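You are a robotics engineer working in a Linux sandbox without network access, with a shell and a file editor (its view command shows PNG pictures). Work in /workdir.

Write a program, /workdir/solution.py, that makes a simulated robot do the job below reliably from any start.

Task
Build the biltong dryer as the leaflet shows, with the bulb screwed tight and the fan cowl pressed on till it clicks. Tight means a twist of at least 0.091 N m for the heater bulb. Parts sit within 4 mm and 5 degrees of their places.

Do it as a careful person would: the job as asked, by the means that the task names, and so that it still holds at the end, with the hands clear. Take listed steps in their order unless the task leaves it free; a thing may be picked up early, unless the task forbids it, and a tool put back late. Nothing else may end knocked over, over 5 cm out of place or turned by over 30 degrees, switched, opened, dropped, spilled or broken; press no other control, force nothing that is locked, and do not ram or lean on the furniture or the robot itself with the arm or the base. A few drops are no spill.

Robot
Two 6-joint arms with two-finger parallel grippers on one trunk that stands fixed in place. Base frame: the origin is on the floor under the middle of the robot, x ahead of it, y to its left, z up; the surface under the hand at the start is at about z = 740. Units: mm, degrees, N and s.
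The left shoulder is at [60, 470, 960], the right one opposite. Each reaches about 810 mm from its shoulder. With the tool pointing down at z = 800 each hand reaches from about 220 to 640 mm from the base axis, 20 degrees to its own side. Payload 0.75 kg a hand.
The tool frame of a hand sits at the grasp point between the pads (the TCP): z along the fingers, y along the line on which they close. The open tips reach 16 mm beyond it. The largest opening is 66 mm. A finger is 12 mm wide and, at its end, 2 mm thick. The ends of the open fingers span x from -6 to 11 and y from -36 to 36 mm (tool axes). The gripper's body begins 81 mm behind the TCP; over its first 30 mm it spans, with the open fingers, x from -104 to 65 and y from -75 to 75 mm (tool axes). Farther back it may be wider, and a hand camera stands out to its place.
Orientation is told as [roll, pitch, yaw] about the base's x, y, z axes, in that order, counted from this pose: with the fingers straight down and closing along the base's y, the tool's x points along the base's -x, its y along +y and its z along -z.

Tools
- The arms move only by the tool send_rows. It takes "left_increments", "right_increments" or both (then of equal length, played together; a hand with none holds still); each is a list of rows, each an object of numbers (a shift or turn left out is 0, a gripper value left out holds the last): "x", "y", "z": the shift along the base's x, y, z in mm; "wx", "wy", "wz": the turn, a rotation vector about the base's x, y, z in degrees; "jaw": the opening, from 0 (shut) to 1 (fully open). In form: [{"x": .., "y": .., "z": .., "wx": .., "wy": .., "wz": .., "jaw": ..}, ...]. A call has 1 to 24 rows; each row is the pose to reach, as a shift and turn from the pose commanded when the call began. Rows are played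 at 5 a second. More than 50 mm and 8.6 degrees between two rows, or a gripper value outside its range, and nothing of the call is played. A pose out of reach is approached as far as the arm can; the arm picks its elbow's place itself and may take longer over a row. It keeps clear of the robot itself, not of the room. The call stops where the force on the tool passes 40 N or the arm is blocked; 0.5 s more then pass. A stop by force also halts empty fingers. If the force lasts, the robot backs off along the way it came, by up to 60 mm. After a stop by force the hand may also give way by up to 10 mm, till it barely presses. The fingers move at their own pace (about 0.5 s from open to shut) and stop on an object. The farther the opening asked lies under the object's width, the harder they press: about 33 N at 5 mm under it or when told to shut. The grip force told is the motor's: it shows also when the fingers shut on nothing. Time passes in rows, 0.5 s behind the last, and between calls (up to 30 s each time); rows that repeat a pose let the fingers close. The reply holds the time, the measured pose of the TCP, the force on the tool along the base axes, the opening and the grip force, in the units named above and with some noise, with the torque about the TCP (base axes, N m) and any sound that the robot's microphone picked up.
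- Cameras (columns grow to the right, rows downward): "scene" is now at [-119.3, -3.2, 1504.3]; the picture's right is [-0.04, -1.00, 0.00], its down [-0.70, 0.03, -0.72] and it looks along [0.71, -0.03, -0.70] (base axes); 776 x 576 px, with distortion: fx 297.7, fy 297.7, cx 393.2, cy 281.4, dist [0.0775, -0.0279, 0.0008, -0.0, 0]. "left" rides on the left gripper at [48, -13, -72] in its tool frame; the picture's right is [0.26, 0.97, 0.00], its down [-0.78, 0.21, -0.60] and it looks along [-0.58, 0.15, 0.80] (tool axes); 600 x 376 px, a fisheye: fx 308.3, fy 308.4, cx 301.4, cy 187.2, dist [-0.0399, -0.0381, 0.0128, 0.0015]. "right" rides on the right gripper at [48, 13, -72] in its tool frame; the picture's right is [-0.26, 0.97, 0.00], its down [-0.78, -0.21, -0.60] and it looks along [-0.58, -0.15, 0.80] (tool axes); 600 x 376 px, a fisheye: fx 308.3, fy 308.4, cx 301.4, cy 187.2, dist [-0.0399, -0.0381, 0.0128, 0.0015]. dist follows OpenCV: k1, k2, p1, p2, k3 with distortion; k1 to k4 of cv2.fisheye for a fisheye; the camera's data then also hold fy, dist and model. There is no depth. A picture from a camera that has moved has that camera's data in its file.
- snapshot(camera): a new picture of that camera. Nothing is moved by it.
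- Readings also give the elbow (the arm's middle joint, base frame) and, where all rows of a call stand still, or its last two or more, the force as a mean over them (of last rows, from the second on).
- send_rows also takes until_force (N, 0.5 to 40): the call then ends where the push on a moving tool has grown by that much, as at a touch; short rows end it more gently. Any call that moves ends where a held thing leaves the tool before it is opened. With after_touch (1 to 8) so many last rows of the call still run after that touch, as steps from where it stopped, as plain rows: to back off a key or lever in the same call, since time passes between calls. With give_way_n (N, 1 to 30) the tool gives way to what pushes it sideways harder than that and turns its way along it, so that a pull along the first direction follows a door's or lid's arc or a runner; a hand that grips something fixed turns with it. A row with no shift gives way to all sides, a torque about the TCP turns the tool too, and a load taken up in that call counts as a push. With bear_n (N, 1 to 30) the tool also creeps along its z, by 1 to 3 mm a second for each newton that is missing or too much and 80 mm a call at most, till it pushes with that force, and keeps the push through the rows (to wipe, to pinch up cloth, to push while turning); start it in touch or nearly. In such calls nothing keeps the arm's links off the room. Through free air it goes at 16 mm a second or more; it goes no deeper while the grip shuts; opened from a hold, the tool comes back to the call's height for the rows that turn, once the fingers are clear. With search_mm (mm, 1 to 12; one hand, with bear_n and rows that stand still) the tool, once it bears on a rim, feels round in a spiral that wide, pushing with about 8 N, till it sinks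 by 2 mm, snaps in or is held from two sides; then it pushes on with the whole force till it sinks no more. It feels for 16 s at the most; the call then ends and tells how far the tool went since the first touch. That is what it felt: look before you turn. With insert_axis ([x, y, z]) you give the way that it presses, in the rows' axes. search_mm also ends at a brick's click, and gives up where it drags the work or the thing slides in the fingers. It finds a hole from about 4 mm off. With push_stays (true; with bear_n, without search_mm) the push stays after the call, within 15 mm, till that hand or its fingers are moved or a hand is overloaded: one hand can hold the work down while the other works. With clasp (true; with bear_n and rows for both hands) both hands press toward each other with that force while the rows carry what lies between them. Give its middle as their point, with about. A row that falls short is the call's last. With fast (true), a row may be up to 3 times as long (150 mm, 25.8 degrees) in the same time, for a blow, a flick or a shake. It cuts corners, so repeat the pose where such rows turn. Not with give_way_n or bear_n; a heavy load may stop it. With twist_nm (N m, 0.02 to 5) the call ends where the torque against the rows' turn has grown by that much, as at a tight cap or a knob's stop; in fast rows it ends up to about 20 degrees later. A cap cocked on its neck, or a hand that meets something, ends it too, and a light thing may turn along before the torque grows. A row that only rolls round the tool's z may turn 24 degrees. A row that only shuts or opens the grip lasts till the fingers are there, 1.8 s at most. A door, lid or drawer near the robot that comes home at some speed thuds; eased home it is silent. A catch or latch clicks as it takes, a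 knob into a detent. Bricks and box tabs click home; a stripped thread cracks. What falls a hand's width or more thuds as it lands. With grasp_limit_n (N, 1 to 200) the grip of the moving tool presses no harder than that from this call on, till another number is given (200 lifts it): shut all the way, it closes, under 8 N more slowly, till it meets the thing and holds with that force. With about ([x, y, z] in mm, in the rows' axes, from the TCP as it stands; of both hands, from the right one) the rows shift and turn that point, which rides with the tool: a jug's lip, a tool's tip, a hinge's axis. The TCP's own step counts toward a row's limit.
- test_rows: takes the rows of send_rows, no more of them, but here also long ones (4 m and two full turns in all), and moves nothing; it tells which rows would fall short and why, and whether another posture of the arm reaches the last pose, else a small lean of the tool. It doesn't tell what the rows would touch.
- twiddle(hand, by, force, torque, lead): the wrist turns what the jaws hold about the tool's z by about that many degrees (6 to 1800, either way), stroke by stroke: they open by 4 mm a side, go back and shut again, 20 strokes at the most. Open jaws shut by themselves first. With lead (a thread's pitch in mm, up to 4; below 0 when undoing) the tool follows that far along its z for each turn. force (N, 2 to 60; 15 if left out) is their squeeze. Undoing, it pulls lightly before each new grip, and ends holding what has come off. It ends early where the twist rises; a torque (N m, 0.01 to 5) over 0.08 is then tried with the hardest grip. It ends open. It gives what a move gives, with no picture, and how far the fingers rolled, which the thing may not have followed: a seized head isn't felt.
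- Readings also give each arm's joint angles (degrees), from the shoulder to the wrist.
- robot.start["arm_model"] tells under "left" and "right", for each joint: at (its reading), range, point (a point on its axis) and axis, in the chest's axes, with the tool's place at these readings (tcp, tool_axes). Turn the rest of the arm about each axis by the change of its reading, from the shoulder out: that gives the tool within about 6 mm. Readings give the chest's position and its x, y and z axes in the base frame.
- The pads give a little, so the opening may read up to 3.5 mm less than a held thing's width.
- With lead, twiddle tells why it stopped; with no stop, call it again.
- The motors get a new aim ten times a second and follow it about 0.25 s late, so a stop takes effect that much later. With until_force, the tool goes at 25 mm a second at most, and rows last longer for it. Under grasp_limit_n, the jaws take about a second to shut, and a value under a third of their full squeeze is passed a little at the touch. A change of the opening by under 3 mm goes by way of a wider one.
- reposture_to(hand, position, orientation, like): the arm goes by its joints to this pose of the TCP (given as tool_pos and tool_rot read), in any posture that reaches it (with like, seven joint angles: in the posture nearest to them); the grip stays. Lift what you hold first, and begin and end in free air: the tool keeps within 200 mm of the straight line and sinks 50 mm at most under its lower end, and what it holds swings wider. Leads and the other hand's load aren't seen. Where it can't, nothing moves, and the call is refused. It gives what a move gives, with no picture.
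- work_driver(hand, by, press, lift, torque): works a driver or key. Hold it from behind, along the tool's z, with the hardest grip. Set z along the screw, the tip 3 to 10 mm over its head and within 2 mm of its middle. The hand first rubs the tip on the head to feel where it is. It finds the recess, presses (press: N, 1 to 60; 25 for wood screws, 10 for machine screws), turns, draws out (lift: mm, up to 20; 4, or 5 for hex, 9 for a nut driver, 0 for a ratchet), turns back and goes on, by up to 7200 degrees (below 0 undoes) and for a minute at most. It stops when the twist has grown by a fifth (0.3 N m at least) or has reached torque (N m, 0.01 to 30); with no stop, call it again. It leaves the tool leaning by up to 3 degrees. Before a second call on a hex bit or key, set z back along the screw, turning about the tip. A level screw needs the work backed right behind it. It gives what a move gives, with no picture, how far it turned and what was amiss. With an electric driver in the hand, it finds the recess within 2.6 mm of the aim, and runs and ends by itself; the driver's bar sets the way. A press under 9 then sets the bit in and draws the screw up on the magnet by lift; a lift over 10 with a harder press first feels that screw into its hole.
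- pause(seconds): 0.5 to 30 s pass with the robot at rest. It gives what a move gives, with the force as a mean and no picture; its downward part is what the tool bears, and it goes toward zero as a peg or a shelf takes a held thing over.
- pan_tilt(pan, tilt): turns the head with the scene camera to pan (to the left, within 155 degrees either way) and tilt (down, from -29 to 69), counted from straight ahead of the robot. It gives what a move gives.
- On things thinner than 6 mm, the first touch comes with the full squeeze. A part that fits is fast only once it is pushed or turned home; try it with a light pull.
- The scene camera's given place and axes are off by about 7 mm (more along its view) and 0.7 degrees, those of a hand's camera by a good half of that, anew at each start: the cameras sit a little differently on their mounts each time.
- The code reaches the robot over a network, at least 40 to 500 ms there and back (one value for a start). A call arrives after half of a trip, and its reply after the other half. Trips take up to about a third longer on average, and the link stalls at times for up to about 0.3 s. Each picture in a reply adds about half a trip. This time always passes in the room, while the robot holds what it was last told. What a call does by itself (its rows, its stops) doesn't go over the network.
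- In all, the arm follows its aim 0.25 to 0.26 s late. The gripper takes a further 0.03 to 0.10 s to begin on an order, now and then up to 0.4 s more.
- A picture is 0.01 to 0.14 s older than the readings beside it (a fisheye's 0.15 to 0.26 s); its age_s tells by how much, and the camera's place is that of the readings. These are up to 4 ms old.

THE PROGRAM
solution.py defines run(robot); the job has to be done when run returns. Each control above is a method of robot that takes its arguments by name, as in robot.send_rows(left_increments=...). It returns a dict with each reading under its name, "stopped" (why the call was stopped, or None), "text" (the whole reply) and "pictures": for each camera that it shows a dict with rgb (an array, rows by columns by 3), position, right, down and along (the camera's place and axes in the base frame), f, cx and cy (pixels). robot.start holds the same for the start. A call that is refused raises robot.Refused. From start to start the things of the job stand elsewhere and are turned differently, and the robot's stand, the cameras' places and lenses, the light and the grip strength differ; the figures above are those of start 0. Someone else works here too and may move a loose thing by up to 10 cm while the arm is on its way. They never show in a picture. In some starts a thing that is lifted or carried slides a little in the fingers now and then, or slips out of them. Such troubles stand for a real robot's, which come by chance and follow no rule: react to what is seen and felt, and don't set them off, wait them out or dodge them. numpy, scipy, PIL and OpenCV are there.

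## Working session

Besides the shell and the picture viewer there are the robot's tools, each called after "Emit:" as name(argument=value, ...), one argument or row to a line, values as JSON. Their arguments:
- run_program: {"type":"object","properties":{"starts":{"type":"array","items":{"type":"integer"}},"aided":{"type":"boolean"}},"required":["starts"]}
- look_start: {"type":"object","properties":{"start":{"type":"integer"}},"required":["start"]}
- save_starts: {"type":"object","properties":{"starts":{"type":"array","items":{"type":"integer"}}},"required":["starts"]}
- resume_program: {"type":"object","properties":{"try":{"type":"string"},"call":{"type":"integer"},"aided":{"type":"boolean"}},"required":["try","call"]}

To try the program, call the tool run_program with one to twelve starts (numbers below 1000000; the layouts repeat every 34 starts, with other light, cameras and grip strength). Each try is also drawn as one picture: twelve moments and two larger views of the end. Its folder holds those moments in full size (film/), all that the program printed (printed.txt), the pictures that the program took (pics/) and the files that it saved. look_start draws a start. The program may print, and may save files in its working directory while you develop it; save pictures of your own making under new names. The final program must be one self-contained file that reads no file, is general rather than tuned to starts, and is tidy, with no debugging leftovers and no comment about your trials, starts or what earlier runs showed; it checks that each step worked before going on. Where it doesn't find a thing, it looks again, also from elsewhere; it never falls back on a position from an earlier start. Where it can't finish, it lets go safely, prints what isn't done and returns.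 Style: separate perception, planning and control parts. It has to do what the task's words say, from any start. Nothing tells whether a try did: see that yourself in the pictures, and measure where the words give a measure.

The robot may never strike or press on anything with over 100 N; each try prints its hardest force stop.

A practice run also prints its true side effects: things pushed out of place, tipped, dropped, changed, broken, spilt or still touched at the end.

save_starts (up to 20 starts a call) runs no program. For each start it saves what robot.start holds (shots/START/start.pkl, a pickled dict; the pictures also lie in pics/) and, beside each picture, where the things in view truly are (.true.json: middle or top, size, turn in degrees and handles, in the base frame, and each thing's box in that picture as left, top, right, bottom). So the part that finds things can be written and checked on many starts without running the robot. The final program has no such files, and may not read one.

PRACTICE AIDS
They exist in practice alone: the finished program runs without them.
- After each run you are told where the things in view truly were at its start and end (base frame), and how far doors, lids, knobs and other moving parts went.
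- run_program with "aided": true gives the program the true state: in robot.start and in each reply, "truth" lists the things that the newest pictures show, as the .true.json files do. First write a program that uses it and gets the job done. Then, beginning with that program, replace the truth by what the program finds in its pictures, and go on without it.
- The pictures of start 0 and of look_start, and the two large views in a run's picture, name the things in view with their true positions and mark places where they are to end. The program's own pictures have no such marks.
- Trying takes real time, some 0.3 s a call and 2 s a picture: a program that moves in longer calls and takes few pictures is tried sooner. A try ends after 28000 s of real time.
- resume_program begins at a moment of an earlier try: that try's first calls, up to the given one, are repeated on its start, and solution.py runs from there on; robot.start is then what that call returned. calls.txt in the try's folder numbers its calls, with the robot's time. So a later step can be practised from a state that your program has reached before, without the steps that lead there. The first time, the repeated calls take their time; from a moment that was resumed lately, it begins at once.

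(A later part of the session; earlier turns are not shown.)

```bash
cd /workdir; cat src/4_finding.py; cat src/2_kit.py | head -c 12000
```

```text
# ======================================================================================
# Perception: finding things
# ======================================================================================

WORK_AREA = np.array([[150.0, -720.0], [860.0, 720.0]])
ON_TABLE = (15, 15, 0.1, 0.05, 0.05, 6)
ON_ANYTHING = (15, 15, 6, 6, 6, 8)
ROUGHLY = (15, 15, 12, 2, 1, 6)
NUDGED = (5, 5, 0.7, 0.5, 0.5, 4)
IN_HAND = (3, 0.4, 3, 0.4, 3, 0.4)
ALONG_AXIS = (0.05, 0.05, 5, 0.01, 0.01, 0.01)
SEATED = collections.defaultdict(lambda: (2, 2, 2, 2, 2, 2), {
    POST: (1, 1, 3, 0.5, 0.5, 0.1), ROD: (3, 1, 2, 0.01, 0.5, 1), MESH: (1, 0.5, 3, 0.02, 1, 0.3), PANE: (1, 0.3, 3, 0.02, 1, 0.3)})
ROCKING = (0.3, 0.3, 0.02, 2, 2, 1.5)
UNSTEADY = (0.4, 0.4, 0.4, 0.07, 0.07, 0.07)


def around(point, span):
    return np.array([point[:2] - span, point[:2] + span])


def accounted_for(picture, scene, colour, height):
    """A mask of the pixels where known things may show this colour, or may hide what is at this height."""
    mask = np.zeros(picture.rgb.shape[:2], np.uint8)
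    share = np.linspace(0, 1, 5)[:, None, None]
    for thing in scene + picture.screens:
        eye = apply(inv(thing.pose), picture.eye)[0]
        for solid in thing.kind.bulk:
            if solid.colour in (colour, BLUE, UNSEEN) or apply(thing.pose, solid.corners)[:, 2].max() > height - 2:
                edges = solid.outline(eye)
                points = apply(thing.pose, (edges[:, 0] * share + edges[:, 1] * (1 - share)).reshape(-1, 3))
                if np.any(unit(points - picture.eye) @ picture.pose[:3, 2] > 0.4):
                    pixels = picture.project(points)
                    polygon = pixels[np.argsort(bearing(pixels - pixels.mean(0)))]
                    cv2.fillPoly(mask, [np.clip(polygon, -1e4, 1e4).round().astype(np.int32)], 1)
    return cv2.dilate(mask, np.ones((3, 3), np.uint8))


def plan_view(pictures, scene, colour, xs, ys, height):
    """How much the pictures show of a colour at each point of a level grid."""
    points = grid(xs, ys, [height])
    total, weights = 0.25 * 0.05, 0.05
    for picture in pictures:
        pixels = np.float32(picture.project(points)).reshape(len(xs), len(ys), 2)
        hidden = cv2.remap(accounted_for(picture, scene, colour, height), pixels, None, cv2.INTER_NEAREST)
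        detail = picture.focal[0] * (picture.eye[2] - height) / np.sum((points - picture.eye) ** 2, 1)
        weight = np.clip(detail, 0, 1).reshape(hidden.shape) * (hidden == 0) * picture.contains(pixels)
        shown = cv2.remap(likeness(colour, picture.rgb * picture.gain), pixels, None, cv2.INTER_LINEAR)
        total, weights = total + weight * shown, weights + weight
    return np.float32(total / weights)


def likely_poses(kind, look, pictures, scene, area, floor):
    """The poses within an area at which a look's probes score best, each with its score."""
    cell = 3.0 if kind.radius < 70 else 5.0
    pad = int(max(norm(points[:, :2], axis=1).max() for _, _, points in look.probes) / cell) + 2
    xs, ys = (np.arange(low - pad * cell, high + pad * cell, cell) for low, high in area.T)
    shape = (len(xs) - 2 * pad, len(ys) - 2 * pad)
    layers = {(colour, z): plan_view(pictures, scene, colour, xs, ys, floor + z)
              for colour, z in {(colour, z) for colour, _, points in look.probes for z in points[:, 2]}}
    best, best_yaw = np.full(shape, -1, np.float32), np.zeros(shape, np.float32)
    for yaw in np.arange(0, look.period or 1, 5 if kind.radius > 55 else 15):
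        score = np.zeros(shape, np.float32)
        for colour, weight, points in look.probes:
            cells = np.round(apply(turn(Z, yaw), points)[:, :2] / cell).astype(int) + pad
            score += np.float32(weight / len(points)) * sum(
                layers[colour, z][i:i + shape[0], j:j + shape[1]] for (i, j), z in zip(cells, points[:, 2]))
        best_yaw[score > best] = yaw
        best = np.maximum(best, score)
    for _ in range(4):
        i, j = np.unravel_index(best.argmax(), shape)
        if best[i, j] > 0.25:
            yield best[i, j], move(xs[i + pad], ys[j + pad], floor) @ turn(Z, float(best_yaw[i, j])) @ look.attitude
        cv2.circle(best, (int(j), int(i)), 8, -1, cv2.FILLED)


def agreement(outlines):
    """The share of the outlines' points that lie on edges in the pictures."""
    return sum(outline.agreeing().sum() for outline in outlines) / (sum(len(o.points) for o in outlines) + 4)


def level(thing):
    """A rod looks the same however it has rolled; its grips count on its y lying level."""
    if thing.kind is ROD:
        thing.pose = thing.pose @ move(z=5) @ turn(X, -bearing(thing.pose[2, [2, 1]])) @ move(z=-5)


def new_group(kind):
    """A thing that is yet to be found, with the parts that come standing in it."""
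    return [Thing(kind, np.eye(4))] + [Thing(held, place) for held, place in kind.holds]


def put_at(group, pose):
    """Moves things as one, so that the first of them has the pose."""
    change = pose @ inv(group[0].pose)
    for thing in group:
        thing.pose = change @ thing.pose


def nearest_alike(kind, pose, reference):
    """Of the poses in which a thing looks the same, the one that is turned least from the reference."""
    return min(pose @ turn(Z, np.arange(0, 360, kind.period or 3)), key=lambda other: norm(other - reference))


def spot(group, pictures, scene, area, spread, floors=(0,), guesses=()):
    """Looks for things that move as one and that the scene lacks. Where they aren't seen, they stay and this is False."""
    thing, best, found = group[0], 0.22, None
    before = thing.pose
    candidates = [(0.7, pose) for pose in guesses]
    for look, floor in itertools.product(thing.kind.looks, floors):
        candidates += likely_poses(thing.kind, look, pictures, scene, area, TABLE_Z + floor)
    for score, pose in sorted(candidates, key=lambda candidate: -candidate[0]):
        if score < best:
            break
        put_at(group, nearest_alike(thing.kind, pose, before))
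        blur = 8 * max(picture.focal[0] / norm(thing.middle - picture.eye) for picture in pictures)
        freedom = Freedom(group, move(*thing.middle), spread)
        quality = agreement(fit(pictures, group, [freedom], scene + group, (2 + blur, 2 + blur / 2, 2)))
        if quality > 0.45 and score * quality > best:
            best, found = score * quality, thing.pose
            thing.note = (score, quality)
    put_at(group, before if found is None else found)
    level(thing)
    return found is not None


def find_table(picture):
    """The table top as a solid: the hull of the large green areas."""
    xs, ys = np.arange(100.0, 1100, 8), np.arange(-1000.0, 1000, 8)
    green = np.uint8(plan_view([picture], [], GREEN, xs, ys, TABLE_Z) > 0.6)
    _, labels = cv2.connectedComponents(cv2.dilate(cv2.erode(green, np.ones((4, 4))), np.ones((14, 14))))
    areas = np.bincount(labels.ravel(), labels.ravel() > 0)
    i, j = np.nonzero((areas[labels] > areas.max() / 10) & cv2.erode(green, np.ones((3, 3))))
    corners = cv2.approxPolyDP(cv2.convexHull(np.float32(np.c_[xs[i], ys[j]])), 6, True)[:, 0]
    return Solid(GREEN, [(x, y, z) for x, y in corners for z in (0, 2 * TABLE_Z)])


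def find_mount(calibration, picture, gap):
    """Finds where a hand's camera sits, from how it shows the open fingers."""
    fingers = hand_pieces(np.eye(4), gap)[:2]
    picture.pose, picture.arms, picture.finger_places = calibration.given_mount, [], []
    freedom = Freedom([picture], picture.pose, (4, 4, 4, 0.35, 0.35, 0.35))
    quality = agreement(fit([picture], fingers, [freedom], fingers, (40, 25, 12, 8, 5, 3, 2, 2)))
    calibration.mount = picture.pose
    return quality


def coarse_turn(picture, scene):
    """The turn of a camera that best lays the colours of known things on those in its picture."""
    pixels = grid(np.arange(4, picture.size[0], 9), np.arange(4, picture.size[1], 9))
    rays = picture.rays(pixels)
    _, colours, _ = first_hits(scene, picture.eye, rays)
    landing = picture.eye[:2] + rays[:, :2] * (TABLE_Z - picture.eye[2]) / np.minimum(rays[:, 2:], -1e-3)
    known = np.where(colours == GREEN, np.all((landing > WORK_AREA[0]) & (landing < WORK_AREA[1]), 1), colours <= WHITE)
    rays, colours = rays[known], colours[known]
    shown = np.stack([cv2.blur(likeness(colour, picture.rgb * picture.gain), (7, 7)) for colour in range(WHITE + 1)])
    shown[:, accounted_for(picture, [], BLACK, 0) > 0] = 0.5

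    def score(vector):
        seen_at = picture.project(picture.eye + rays @ from_twist(np.r_[0, 0, 0, vector])[:3, :3])
        column, row = np.clip(seen_at, 0, picture.size - 1).astype(int).T
        return np.where(picture.contains(seen_at), shown[colours, row, column], 0.5) @ np.where(colours == GREEN, 0.4, 1)

    best = np.zeros(3)
    for step, count in ((3.0, 5), (1.0, 2)):
        best = max(best + step * grid(*[np.arange(-count, count + 1)] * 3), key=score)
    return best


def register(picture, calibration, landmarks):
    """Adds a picture to an arm's calibration, which may still be far off."""
    if len(calibration.members) < 3:
        picture.pose = displaced(picture.pose, np.r_[0, 0, 0, coarse_turn(picture, landmarks + [PLATFORM])])
    fit([picture], landmarks, [Freedom([picture], picture.pose, (15, 15, 15, 3, 3, 3))], landmarks, (24, 16, 10, 6))
    calibration.learn(picture)


def adjust(pictures, calibrations, groups, slack, reaches):
    """Fits the arms' calibrations, the pictures and the groups of things to one another."""
    things = [thing for group in groups for thing in group.members]
    return fit(pictures, things, list(calibrations) + groups + slack, things + [PLATFORM], reaches)


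def refine(group, pictures, scene, spread):
    """Lays things that move as one on close pictures. Where these don't show them, they stay and this is False."""
    before = group[0].pose
    freedom = Freedom(group, move(*group[0].middle), spread)
    shown = agreement(fit(pictures, group[:1], [freedom], scene, (14, 8, 5, 3, 2))) > 0.35
    if not shown:
        put_at(group, before)
    level(group[0])
    return shown


def landmarks_for(kind, dryer):
    """The parts of the dryer by which a kind's place is best told."""
    kinds = (LID,) if kind in (FAN, COWL) else (BASE, POST, MESH) if kind in (MESH, PANE, ROD, LID) else (BASE,)
    return [part for part in dryer if part.kind in kinds]


def find_in_hand(part, pinch, picture, scene):
    """Lays a held part on its hand's picture, also where it has slid down between the fingers."""
    held, findings = part.pose, []
    for drop in range(0, int(min(30, part.kind.height / 2 + 5)), 4):
        part.pose = move(z=-drop) @ held
        shown = agreement(fit([picture], [part], [Freedom([part], pinch, IN_HAND)], scene, (12, 6, 3, 2)))
        findings.append((shown - (drop and 0.06 + 0.002 * drop), part.pose if drop else held))
        if shown > 0.85:
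            break
    part.pose = max(findings, key=lambda finding: finding[0])[1]


def relate(part, frame, spread, dryer, pictures, scene):
    """Measures a part against the dryer, in its own hand's picture and in further ones.

    Returns how the hand's pose has to be corrected, and how well the part and the dryer were seen.
    """
    corrected = frame
    for _ in range(4):
        hand, own = Freedom([pictures[0], part], corrected, (1.5, 1.5, 1.5, 0.2, 0.2, 0.2)), Freedom([part], corrected, spread)
        freedoms = [hand, own, Freedom(dryer, dryer[0].pose, (2, 2, 0.02, 0.01, 0.01, 1))]
        freedoms += [Freedom([picture], picture.pose, (1.5, 1.5, 1.5, 0.25, 0.25, 0.25)) for picture in pictures[1:]]
        outlines = fit(pictures, [part] + landmarks_for(part.kind, dryer), freedoms, scene, (14, 8, 5, 3, 2, 2))
        corrected = hand.frame
        if norm(own.used) < 4:
            break
    return (corrected @ inv(frame), agreement([outline for outline in outlines if outline.thing is part]),
            agreement([outline for outline in outlines if outline.thing is not part]))


def post_top(post, pictures, scene):
    """How well a post is seen, and where its top is as it leans in its socket."""
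    upright, findings = post.pose, []
    for reaches, bonus in (((4, 3, 2, 2), 0.04), ((12, 8, 5, 3, 2, 2), 0)):
        outlines = fit(pictures, [post], [Freedom([post], upright @ move(z=8), ROCKING)], scene, reaches)
        findings.append((agreement(outlines) + bonus, (post.pose @ move(z=POST.height))[:3, 3]))
        post.pose = upright
    return max(findings, key=lambda finding: finding[0])


def sits_at(part, goal):
    """Whether a part, as measured, is in a place. A bulb or a cowl that is only set on may lean and stand higher."""
    offset = inv(goal) @ nearest_alike(part.kind, part.pose, goal)
    corners = part.kind.bounds.corners
    shifts = apply(offset, corners) - corners
    aside, up = {BULB: (5, 10), COWL: (5, 9), FAN: (5, 7), ROD: (3.5, 7), DISH: (3.5, 3.2)}.get(part.kind, (3.5, 4.5))
    return norm(shifts.mean(0)[:2]) < aside and np.abs(shifts[:, 2]).max() < up and abs(bearing(offset[:3, 0])) < 6


class Eyes:
    """Takes pictures and gives each the pose that its camera truly had."""

    def __init__(self, robot, arms):
        self.robot, self.arms = robot, arms
        self.head_error = np.eye(4)
        self.gains = {}
        self.biases = {hand: [] for hand in HANDS}

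    def take(self, camera):
        return self.develop(camera, self.robot.snapshot(camera=camera)["pictures"][camera])

    def develop(self, camera, data):
        screens = [piece for hand, arm in self.arms.items() if hand != camera for piece in arm.pieces()]
        if camera == "scene":
            picture = Picture(data, camera_pose(data) @ self.head_error, screens)
        else:
            arm = self.arms[camera]
            tool = camera_pose(data) @ inv(arm.calibration.given_mount)
            self.biases[camera].append(tool_pose(camera, arm.reading)[:3, 3] - tool[:3, 3])
            arm.reading = joints_for(camera, move(*np.median(self.biases[camera], 0)) @ tool)
            picture = Picture(data, arm.calibration.camera(arm.reading), screens, arm.pieces()[:2], arm.reading)
        picture.balance(self.gains.get(camera))
        self.gains.setdefault(camera, picture.gain)
        return picture


# ======================================================================================
# The kit, and the robot's own shape
# ======================================================================================

# Colours. DARK and BRIGHT go by lightness alone, GLOSSY is a black that glare can turn pale,
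# METAL mirrors whatever is near, and the outline of an UNSEEN solid isn't looked for.
GREEN, WOOD, BROWN, RED, WHITE, BLACK, BLUE, DARK, BRIGHT, GLOSSY, METAL, UNSEEN = range(12)
WIDEST_GAP = 66.2
Look = collections.namedtuple("Look", "attitude period probes")


class Kind:
    """The shape of a thing, with its origin in the middle of its foot.

    period: the turn about z after which it looks the same; 0 if it is round.
    probes: (colour, weight, points) that tell it from other things in a picture.
    fallen: further attitudes in which it can lie, each with its own period and probes.
    holds: (kind, pose) of the parts that come standing in it.
    mass: what the hand bears of it, in kg.
    """

    def __init__(self, name, period, solids, probes=(), holds=(), fallen=(), beads=None, mass=0.03):
        self.name, self.period, self.solids, self.holds, self.mass = name, period, solids, holds, mass
        self.looks = [Look(np.eye(4), period, probes), *fallen] if probes else []
        self.bulk = [solid for solid in solids if not solid.is_mark]
        corners = np.vstack([solid.corners for solid in solids])
        self.bounds = Solid(UNSEEN, grid(*zip(corners.min(0), corners.max(0))), rounded=not period)
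        self.radius = norm(self.bounds.half)
        self.height = corners[:, 2].max()
        self.beads = np.vstack([solid.beads(8.0) for solid in self.bulk]) if beads is None else beads


class Thing:
    def __init__(self, kind, pose):
        self.kind, self.pose = kind, pose

    @property
    def middle(self):
        return apply(self.pose, self.kind.bounds.middle)[0]


def mark(colour, length, width, z, x=0.0, y=0.0):
    return box(colour, length, width, z - 0.05, z + 0.05, x, y)


def round_mark(colour, radius, z):
    return drum(colour, radius, z - 0.05, z + 0.05)


def walls(colour, length, width, thickness, bottom, top):
    return [wall for s in (-0.5, 0.5) for wall in (
        box(colour, length, thickness, bottom, top, y=s * (width - thickness)),
        box(colour, thickness, width, bottom, top, x=s * (length - thickness)))]


def patch(length, width, z, count=5):
    return grid(np.linspace(-length, length, count) / 2, np.linspace(-width, width, count) / 2, [z])


def border(length, width, z, count=7):
    points = patch(length, width, z, count)
    return points[np.isclose(np.abs(points[:, :2]) * 2, [length, width]).any(1)]


def finger_beads():
    heights = np.array([16, 12, 8, 3, -3, -10, -19, -30, -44, -60])
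    front, back, inner, outer = (np.interp(-heights, [-17, 20, 45, 70], sizes) for sizes in (
        (-2, -15, -24, -30), (9.5, 18, 29, 32), (0, 1, 6, 8), (2, 18, 27, 28)))
    return np.array([(x, (i + o) / 2, z, (o - i) / 2) for z, f, b, i, o in zip(heights, front, back, inner, outer)
                     for x in np.linspace(f + (o - i) / 2, b - (o - i) / 2, 3)])


DECK, HOLDER_TOP, LID_DECK, COLLAR_TOP, NOTCH_FLOOR = 30.3, 47.3, 16.0, 28.3, 154.0
SOCKETS = grid([-90, 90], [-55, 55], [DECK])

BASE = Kind("base", 180,
            [box(WOOD, 229.6, 159.6, 0, DECK), drum(WHITE, 22.3, DECK, 39.4), drum(WHITE, 16.3, 39.4, HOLDER_TOP),
             round_mark(DARK, 7.5, HOLDER_TOP)] + [mark(DARK, 20.9, 20.9, z, x, y) for x, y, z in SOCKETS],
            [(WOOD, 0.5, border(214, 144, 30)), (WOOD, -0.4, border(250, 180, 30)), (DARK, 0.3, SOCKETS),
             (DARK, -0.3, border(214, 144, 30)), (WHITE, 0.2, circle(14, 42, 8))], mass=0.4)
LID = Kind("lid", 180,
           [box(WOOD, 226, 156, 0, LID_DECK), box(UNSEEN, 49.8, 49.8, LID_DECK, COLLAR_TOP)]
           + walls(BRIGHT, 49.8, 49.8, 3.9, COLLAR_TOP - 0.05, COLLAR_TOP + 0.05),
           [(WOOD, 0.8, border(210, 140, 16)), (WOOD, -0.5, border(244, 174, 16)),
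            (DARK, 0.2, patch(24, 24, 28, 3)), (DARK, -0.3, border(180, 110, 16, 3))], mass=0.24)
BULB = Kind("bulb", 0,
            [drum(METAL, 6.8, 0, 18), lathe(WHITE, (7.7, 18), (12.8, 27.4), (12.8, 46.4), (6, 53.7))],
            [(WHITE, 1.0, circle(7, 37, 8)), (WHITE, -1.0, circle(23, 37))],
            fallen=[Look(move(z=z) @ turn(Y, tilt) @ move(z=-37), 360,
                         [(WHITE, 0.6, circle(7, z, 8)), (WHITE, 0.25, grid([-x], [-2, 2], [top])),
                          (WHITE, -1.0, np.roll(circle(23, z), 8, 0)[:17])])
                    for tilt, z, x, top in ((85, 13, 26, 13), (145, 17, 16, 39))])
DISH = Kind("dish", 180, walls(WHITE, 45.4, 74.4, 3, 0, 17.6) + [box(WHITE, 44, 73, 0, 3)],
            [(WHITE, 1.0, patch(38, 68, 17)), (WHITE, -1.0, border(58, 88, 17))])
SHIELD = Kind("shield", 0,
              [drum(UNSEEN, 27, 0, 61), lathe(WHITE, (27.2, 60.8), (27.2, 61), (10, 65.5))],
              [(WHITE, 1.0, np.vstack([circle(21, 61, 16), circle(10, 61, 8)])), (WHITE, -1.0, circle(34, 61))])
POST = Kind("post", 90,
            [box(METAL, 20, 20, 0, 190), mark(BRIGHT, 10.2, 10.2, 190)]
            + [slot for s in (-10, 10) for slot in (box(DARK, 5, 0.1, 0, 190, y=s), box(DARK, 0.1, 5, 0, 190, x=s))]
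            + [mark(BRIGHT, 7.4, 7.4, 190, x, y) for x, y in grid([-6.25, 6.25], [-6.25, 6.25])],
            [(BRIGHT, 1.0, patch(12, 12, 190, 3)), (BRIGHT, -1.0, border(32, 32, 190, 5))], mass=0.1,
            fallen=[Look(move(z=10) @ turn(Y, 90) @ move(z=-95), 180,
                         [(BRIGHT, weight, grid(np.linspace(-88, 88, 12), [-y, y], [20]))
                          for weight, y in ((1.0, 6), (-1.0, 22))])])
MESH = Kind("mesh panel", 180, [box(WOOD, 97.7, 4, 0, 165.2), box(BLACK, 66, 4.1, 27.3, 137.6)])
PANE = Kind("notched pane", 180,
            [box(BLUE, 168, 4, 0, NOTCH_FLOOR)]
            + [box(BLUE, size, 4, NOTCH_FLOOR, 165.2, x) for x, size in ((-70, 28), (-25, 38), (25, 38), (70, 28))])
ROD = Kind("rod", 180, [Solid(WOOD, np.vstack([circle(4.75, -60.5, 16), circle(4.75, 60.5, 16)])[:, ::-1] + [0, 0, 5])],
           [(WOOD, 1.0, grid(np.linspace(-56, 56, 17), [0], [8])),
            (WOOD, -1.0, grid(np.linspace(-56, 56, 9), [-12, 12], [8])), (WOOD, -0.2, grid([-76, -68, 68, 76], [0], [8]))])
FAN = Kind("fan", 90, [box(GLOSSY, 38.6, 38.6, 0, 24.3), round_mark(WHITE, 7.3, 24.3)],
           [(BLACK, 0.7, border(31, 31, 24, 5)), (BLACK, -0.7, border(56, 56, 24)), (WHITE, 0.3, patch(4, 4, 24, 2))])
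COWL = Kind("cowl", 90, [box(RED, 58, 58, 0, 31.5)], [(RED, 1.0, patch(48, 48, 30)), (RED, -1.0, border(72, 72, 30))])

# The leaflet's steps in their order, with each part's place on the base.
PLACES = {
    BULB: [move(z=39)],
    DISH: [move(x, 0, DECK - 3) for x in (-54, 54)],
    SHIELD: [move(z=DECK + 1)],
    POST: [move(x, y, z - 24) for x, y, z in SOCKETS],
    MESH: [turn(Z, yaw) @ move(0, 90, DECK) for yaw in (90, 270)],
    PANE: [turn(Z, yaw) @ move(0, 55, DECK) for yaw in (180, 0)],
    ROD: [move(x, 0, DECK + NOTCH_FLOOR) @ turn(Z, 90) for x in (-50, 0, 50)],
    LID: [move(z=DECK + 158)],
    FAN: [move(z=DECK + 158 + LID_DECK)],
    COWL: [move(z=DECK + 158 + LID_DECK)],
}

STAND = Kind("post stand", 180, [box(BROWN, 239.7, 78.6, 0, 32.2)],
             [(BROWN, 0.6, patch(224, 64, 32, 7)), (BROWN, -0.5, border(260, 100, 32)),
              (BRIGHT, 0.5, grid([-90, -30, 30, 90], [-3, 3], [200])),
              (BRIGHT, -0.5, grid([-110, -60, 0, 60, 110], [-20, 0, 20], [200]))],
             [(POST, move(x, 0, 10)) for x in (-90, -30, 30, 90)])
RACK = Kind("panel rack", 360, [box(BROWN, 140, 160, 0, 12.5)] + [box(UNSEEN, 15, 156, 12.5, 48, x) for x in (-29, 29)],
            [(WOOD, 0.25, grid(np.linspace(-42, 42, 5), [-60, -20], [168])),
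             (WOOD, 0.25, grid([-41, 41], [-60], [60, 120])), (WOOD, -0.3, grid([-20, 0, 20], [-60], [60, 120])),
             (BLUE, 0.25, grid([-70, -25, 25, 70], [20, 60], [168])),
             (BROWN, 0.25, grid([-62, -50, 50, 62], [-74], [12])), (BROWN, -0.25, grid([-80, -40, 0, 40, 80], [-100], [12]))],
            [(kind, move(0, y, 13.5)) for kind, y in ((MESH, -60), (MESH, -20), (PANE, 20), (PANE, 60))])
TRAY = Kind("tray", 360,
            [box(BROWN, 163.6, 111.2, 0, 8.3), drum(BROWN, 13, 8.3, 21, 62), drum(DARK, 7.5, 20.95, 21.05, 62)]
            + [box(BROWN, 12, 104, 8.3, 20, x) for x in (-73, 17)],
            [(BROWN, 0.9, patch(150, 98, 8, 7)), (BROWN, -0.9, border(180, 128, 8)),
             (DARK, 0.3, grid([62], [0], [21])), (DARK, -0.3, grid([-40], [-20, 20], [8]))])
LEAFLET = Kind("leaflet", 360,
               [Solid(WHITE, [(x, y + t, z) for x in (-210, 210) for y, z in ((0, 2), (143, 266)) for t in (0, 3)]),
                Solid(UNSEEN, [(x, y, z) for x in (-209, 209) for y, z in ((4, 0), (190, 0), (144, 260))])],
               [(colour, weight, apply(move(0, 70, 132) @ turn(X, 61.6), points).round()) for colour in (WHITE, BRIGHT)
                for weight, points in ((0.4, patch(390, 270, 0, 7)), (0.4, border(400, 280, 0)), (-0.7, border(450, 330, 0)))])

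PLATFORM = Thing(Kind("platform", 360, [box(UNSEEN, 580, 1210, 700, 835, -112)]), np.eye(4))
ELBOW_ROOM = Kind("elbow room", 90, [box(UNSEEN, 360, 360, 0, 20)])
FINGER = Kind("finger", 360,
              [Solid(BLACK, [(-1.1, 0, 16.9), (8.9, 0, 16.9), (-0.1, 1.9, 16.9), (8.9, 1.9, 16.9),
                             (-23.26, 6.12, -45), (-20.3, 18, -45), (16.3, 4, -20), (16.3, 17.9, -20)]),
               Solid(UNSEEN, np.vstack([grid([-10, 17], [5, 19], [-21]), grid([-18, 29], [7, 26], [-44]),
                                        grid([-30, 30], [9, 27], [-75])]))], beads=finger_beads())


def arm_piece(name, solids):
    return Kind(name, 360, solids, beads=np.vstack([solid.beads(40.0) * [1, 1, 1, 1.2] for solid in solids]))


PALM = arm_piece("palm", [box(UNSEEN, 80, 156, -105, -75), box(UNSEEN, 34, 56, -100, -68, 48),
                          box(UNSEEN, 90, 62, -138, -95, -85), box(UNSEEN, 70, 70, -235, -105)])
LOWER_LINK = arm_piece("forearm", [box(UNSEEN, 66, 66, -30, FOREARM)])
UPPER_LINK = arm_piece("upper arm", [box(UNSEEN, 80, 80, 0, UPPER_ARM + 20, -15)])


def hand_pieces(tool, gap):
    """Both fingers and the palm, as things."""
    mirror = np.diag([1.0, -1.0, 1.0, 1.0])
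    return [Thing(FINGER, tool @ move(y=gap / 2)), Thing(FINGER, tool @ mirror @ move(y=gap / 2)), Thing(PALM, tool)]


def arm_pieces(hand, joints, gap):
    _, upper, _, fore, _, tool = link_poses(hand, joints)
    return hand_pieces(tool, gap) + [Thing(LOWER_LINK, fore), Thing(UPPER_LINK, upper)]
```

```bash
cd /workdir; cat src/2_kit.py | tail -c +12001; cat tools/build.py; cat tools/trace.py; cat tools/inject.py; cat /tmp/w/sol_041.py; echo ------; cat /tmp/w/sol_full.py
```

```text
import glob,os
SRC=os.environ.get('SRC','/workdir/src')
def source(): return ''.join(open(f).read() for f in sorted(glob.glob(SRC+'/*.py')))
def load(g):
    for f in sorted(glob.glob(SRC+'/*.py')): exec(compile(open(f).read(),f,'exec'),g)
# development tracing: wraps the program's functions with logging, overlays and checkpoints
import functools,glob
def shot(pics,outs,things,tag):
    ims=[draw(p,outs,things,2) for p in pics if p.fisheye][-2:]
    if ims: cv2.imwrite('o_%s_%s.jpg'%(''.join(c for c in pics[0].name if c.isdigit()).zfill(4),tag),np.hstack(ims))
_fit=fit; LAST={}
def fit(pictures,things,freedoms,scene,reaches):
    o=_fit(pictures,things,freedoms,scene,reaches); who=sys._getframe(1).f_code.co_name
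    if who not in('spot','register','adjust','find_mount'):
        log('  %s'%who,' '.join('%s:%s'%(t.kind.name[:5],'/'.join('%.2f(%d)'%(agreement([x]),len(x.points)) for x in o if x.thing is t)) for t in things),*[str(f.used.round(1)+0).replace('0.','.').replace(' . ',' 0 ') if 0 else '('+' '.join('%.2g'%round(v,1) if abs(v)>=.05 else '0' for v in f.used)+')' for f in freedoms[:2]]); shot(pictures,o,[],who)
    return o
def wrapm(cls,name,before=None,after=None):
    f=getattr(cls,name)
    def g(self,*a,**k):
        if before: before(self,*a,**k)
        r=f(self,*a,**k)
        if after: after(self,r,*a,**k)
        return r
    setattr(cls,name,g)
def _t(self,m,thing=None): log('TROUBLE',m); Exception.__init__(self,m); self.thing=thing
Trouble.__init__=_t
def ck(b,tag): save(b,'ck%d.pkl'%b.shop.robot.n); log('CHECKPOINT',b.shop.robot.n,tag)
wrapm(Arm,'settle',None,lambda s,r,goal,offset=np.eye(4),tolerance=None:log('  settled',difference(goal,s.tool@offset).round(1)))
wrapm(Workshop,'take',lambda s,t,g:log('TAKE',desc(t),g.hand,'tilt %d roll %d'%(lean(g.pose),np.degrees(np.arcsin((t.pose@g.pose)[2,1])))))
wrapm(Builder,'set_aside',lambda s,t,*a,**k:log('ASIDE',desc(t)))
wrapm(Workshop,'find_again',None,lambda s,r,g,*a:log('REFOUND',desc(g[0])))
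wrapm(Builder,'span',None,lambda s,r,*a:log('  SPAN',r.round(1)))
def _ad(s,p):
    g=min((s.base.pose@q for q in PLACES[p.kind]),key=lambda g:norm(g[:3,3]-p.pose[:3,3])); m=move(*p.kind.bounds.middle)
    log('CHECK',p.kind.name,to_twist(inv(g@m)@nearest_alike(p.kind,p.pose,g)@m).round(1))
wrapm(Builder,'adopt',_ad)
def _sg(s,r,arm,place): LAST['goal']=r[0]; LAST['part']=arm.load; log('  SIGHT',to_twist(inv(r[0])@arm.load.pose).round(1))
wrapm(Builder,'sight',None,_sg)
wrapm(Arm,'carry',None,lambda s,r,poses,*v:len(poses)>1 and LAST.get('part') is s.load and log('  CARRIED',to_twist(inv(LAST['goal'])@s.load.pose).round(1),'dq',(s.joints-joints_for(s.hand,poses[-1]@inv(s.hold))).round(1)))
wrapm(Builder,'insert',None,lambda s,r,arm,place:log('INSERTED',to_twist(inv(s.base.pose@place)@arm.load.pose).round(1)))
wrapm(Builder,'add',None,lambda s,r,p,pl:ck(s,p.kind.name))
wrapm(Builder,'set_base',None,lambda s,r:ck(s,'base'))
wrapm(Builder,'tighten',None,lambda s,r,b:ck(s,'tight'))
def only(*kinds):
    f=Builder.add_all
    Builder.add_all=lambda s,k:k in kinds and f(s,k)
    if BULB not in kinds: Builder.tighten=lambda *a:None
    if COWL not in kinds: Builder.snap_on=lambda *a:None
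def start_no(): return int(os.getcwd().split('start')[-1])
def resume(robot,path):
    o=restore(path,Spy(robot,int(path.split('ck')[-1][:-4]))); b=o if isinstance(o,Builder) else Builder(o)
    for a,t in itertools.permutations(b.shop.arms.values()): a.twin=t
    return b
def guarded(f):
    def run(robot):
        try: f(robot)
        except Exception as e: log(traceback.format_exc()); print('EXC',repr(e))
    return run
Arm.push=0.0; Arm.in_command=True; Arm.heard_click=False; Builder.base_is_set=True; Builder.bulb_is_tight=False
wrapm(Builder,'bulb_height',None,lambda s,r,*a:log('BULBZ %.1f'%r,desc(s.base)))
# development only: lets held things drop, to practise the recovery
RNG=np.random.default_rng(start_no()); DROP={}; DROPPED=[]
def inject(which):
    def arm_drop(s,r,thing,grip):
        DROP.clear()
        if thing not in DROPPED and which(thing): DROP.update(hand=grip.hand,rows=int(RNG.integers(9,42)),thing=thing,arm=r)
    wrapm(Workshop,'take',None,arm_drop)
    get=Spy.__getattr__
    def send_rows(s,**kw):
        key=DROP.get('hand','')+'_increments'
        if key in kw and DROP['arm'].load:
            rows=kw[key]
            if DROP['rows']<len(rows):
                rows=rows[:DROP['rows']+1]; j=min(1,(DROP['arm'].gap+9)/66)
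                kw[key]=rows[:19]+[dict(rows[:19][-1],jaw=j)]*3+[dict(rows[:19][-1],jaw=0)]*2
                DROPPED.append(DROP['thing']); log('INJECT',desc(DROP['thing'])); DROP.clear()
                rep=get(s,'send_rows')(**kw); rep['stopped']='injected'; return rep
            DROP['rows']-=len(rows)
        return get(s,'send_rows')(**kw)
    Spy.send_rows=send_rows
def truth_near(shop,t):
    T=shop.robot.truth or []; w=t.kind.name.split()[-1]
    T=[x for x in T if w in x['name'] and 'stand' not in x['name'] and 'rack' not in x['name'] and not(w=='fan' and 'cowl' in x['name'])]
    x=min(T,key=lambda x:norm(np.array(x['centre'])-t.middle),default=None)
    return x and '%s yaw %s tilt %s'%(x['centre'],x.get('yaw'),x.get('tilt'))
wrapm(Workshop,'find_again',None,lambda s,r,g,*a:log('  TRUTH',truth_near(s,g[0])))
exec(open('/workdir/tools/head.py').read()); exec(open('/workdir/tools/trace.py').read()); exec(open('/workdir/tools/inject.py').read())
MINUTES=42
P=dict(corner=(10,10),push=1.5,play=3.0)
VAR={POST:dict(
  V0=ENTRIES[POST],
  V1=Entry(42,24,[(-5,-5,29,1)],[(-5,-5,22,1),(5,5,21,1)],[(6,6,21,1),(6,6,20.5,0),(2,2,12,0),(0,0,0,0)],skew=(11.5,11.5,0),**P),
  V3=Entry(42,24,[(-5,-5,29,1),(-4,-4,22,1),(1.5,1.5,21,1),(1.5,1.5,21,.5)],(),[(2,2,20,.1),(1,1,13,0),(0,0,0,0)],skew=(11.5,11.5,0),tolerance=(1.5,1.5,1,.8,.8,.5),**P),
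  V2=Entry(42,24,[(-5,-5,29,1,1,0)],[(-5,-5,22,1,1,0),(5,5,21,1,1,0)],[(6,6,21,.85,.85,.7),(6,6,21,.6,.6,-1),(6,6,21,.35,.35,1),(6,6,20.5,.15,.15,-.7),(5,5,19,0),(2,2,12,0),(0,0,0,0)],skew=(11.5,11.5,3.5),**P)),
 DISH:dict(
  D1=straight_entry(28,3.5,3.5),
  D2=Entry(28,4.5,[(-3,-3,9,1),(-3,-3,1.5,1),(1.5,1.5,1.5,1),(1.5,1.5,1.5,0)],corner=(22.7,37.2),skew=(8,5,0),tolerance=(.8,.8,.9,.8,.8,.5)),
  D0=ENTRIES[DISH])}
_ins=Builder.insert; CNT=[0]
wrapm(Builder,'sight',lambda *a:CNT.__setitem__(0,CNT[0]+1))
def bench(s,arm,place):
    part,goal=arm.load,s.base.pose@place; e0=ENTRIES[part.kind]
    if not getattr(part,'benched',0):
        part.benched=1
        s.shop.bring(arm,goal@move(z=e0.height)); costs=e0.side_costs(s.shop.space(arm),goal,arm.hold)
        out=lambda c: unit((goal[:3,3]-SHOULDER[arm.hand])[:2])@goal[:2,:2]@unit(c)
        ch=sorted([c for c,k in zip(e0.choices,costs) if k<costs.min()+6],key=out); ch=[ch[0],ch[-1]]
        s.watch(arm,goal@[np.eye(4),*(e0.poses(e0.stops,c)[0] for c in ch)])
        for c in ch:
            for name,e in VAR[part.kind].items():
                ENTRIES[part.kind]=e; CNT[0]=0; n=s.shop.robot.n; log('TRY',name,c)
                ok=s.attempt(arm,place,c); k=CNT[0]; more=''
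                if part.kind is DISH:
                    g,_=s.sight(arm,place); more='rise %.1f '%e0.rise(inv(g)@part.pose)+str(truth_near(s.shop,part))
                log('BENCH',name,'out %.1f'%out(c),'ok',int(ok),'sights',k,'calls',s.shop.robot.n-n,'at',n,more)
                arm.carry([move(z=e.height-(inv(goal)@part.pose)[2,3])@part.pose],60)
    _ins(s,arm,place)
def aside_all(s):
    for k in (ROD,FAN,COWL,LID):
        for p in s.loose(k)[:1]:
            if not getattr(p,'done',0): s.uncover(p,s.base.pose); s.set_aside(p,s.base.pose); p.done=1
@guarded
def run(robot):
    shop=Workshop(Spy(robot)); shop.wake(); shop.survey(); checkpoint(shop,'survey')
    b=Builder(shop); n=start_no()
    if n in (68,73,74,91,95): only(POST); Builder.insert=bench; Builder.bring_forward=lambda s:None
    elif n in (102,103): only(DISH,POST); Builder.insert=bench; Builder.bring_forward=lambda s:None
    elif n in (104,105):
        only(BULB,DISH,SHIELD); Builder.tighten=lambda *a:None; inject(lambda t:t.kind is not BASE); wrapm(Builder,'go_on',None,lambda s,r:aside_all(s))
    else: only(POST,MESH,PANE); Builder.bring_forward=lambda s:None; inject(lambda t:t.kind in (POST,MESH,PANE))
    b.build(); shop.clear_hands(); log('DONE')
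------
exec(open('/workdir/tools/head.py').read()); exec(open('/workdir/tools/trace.py').read())
MINUTES=75
SKIP=set(); NOW=[None]
_aa=Builder.add_all
def add_all(s,k):
    NOW[0]=k
    if k not in SKIP: _aa(s,k)
Builder.add_all=add_all
@guarded
def run(robot):
    shop=Workshop(Spy(robot)); shop.wake(); shop.survey(); checkpoint(shop,'survey')
    b=Builder(shop)
    for _ in range(3):
        try: b.build(); break
        except TimeoutError: raise
        except Exception as e:
            log('GAVEUP',traceback.format_exc()); print('GAVEUP',repr(e)); SKIP.add(NOW[0]); b.bulb_is_tight=True; shop.clear_hands()
            if NOW[0] in (None,POST,LID,COWL): break
    shop.clear_hands(); log('DONE'); print('undone',b.undone())
```

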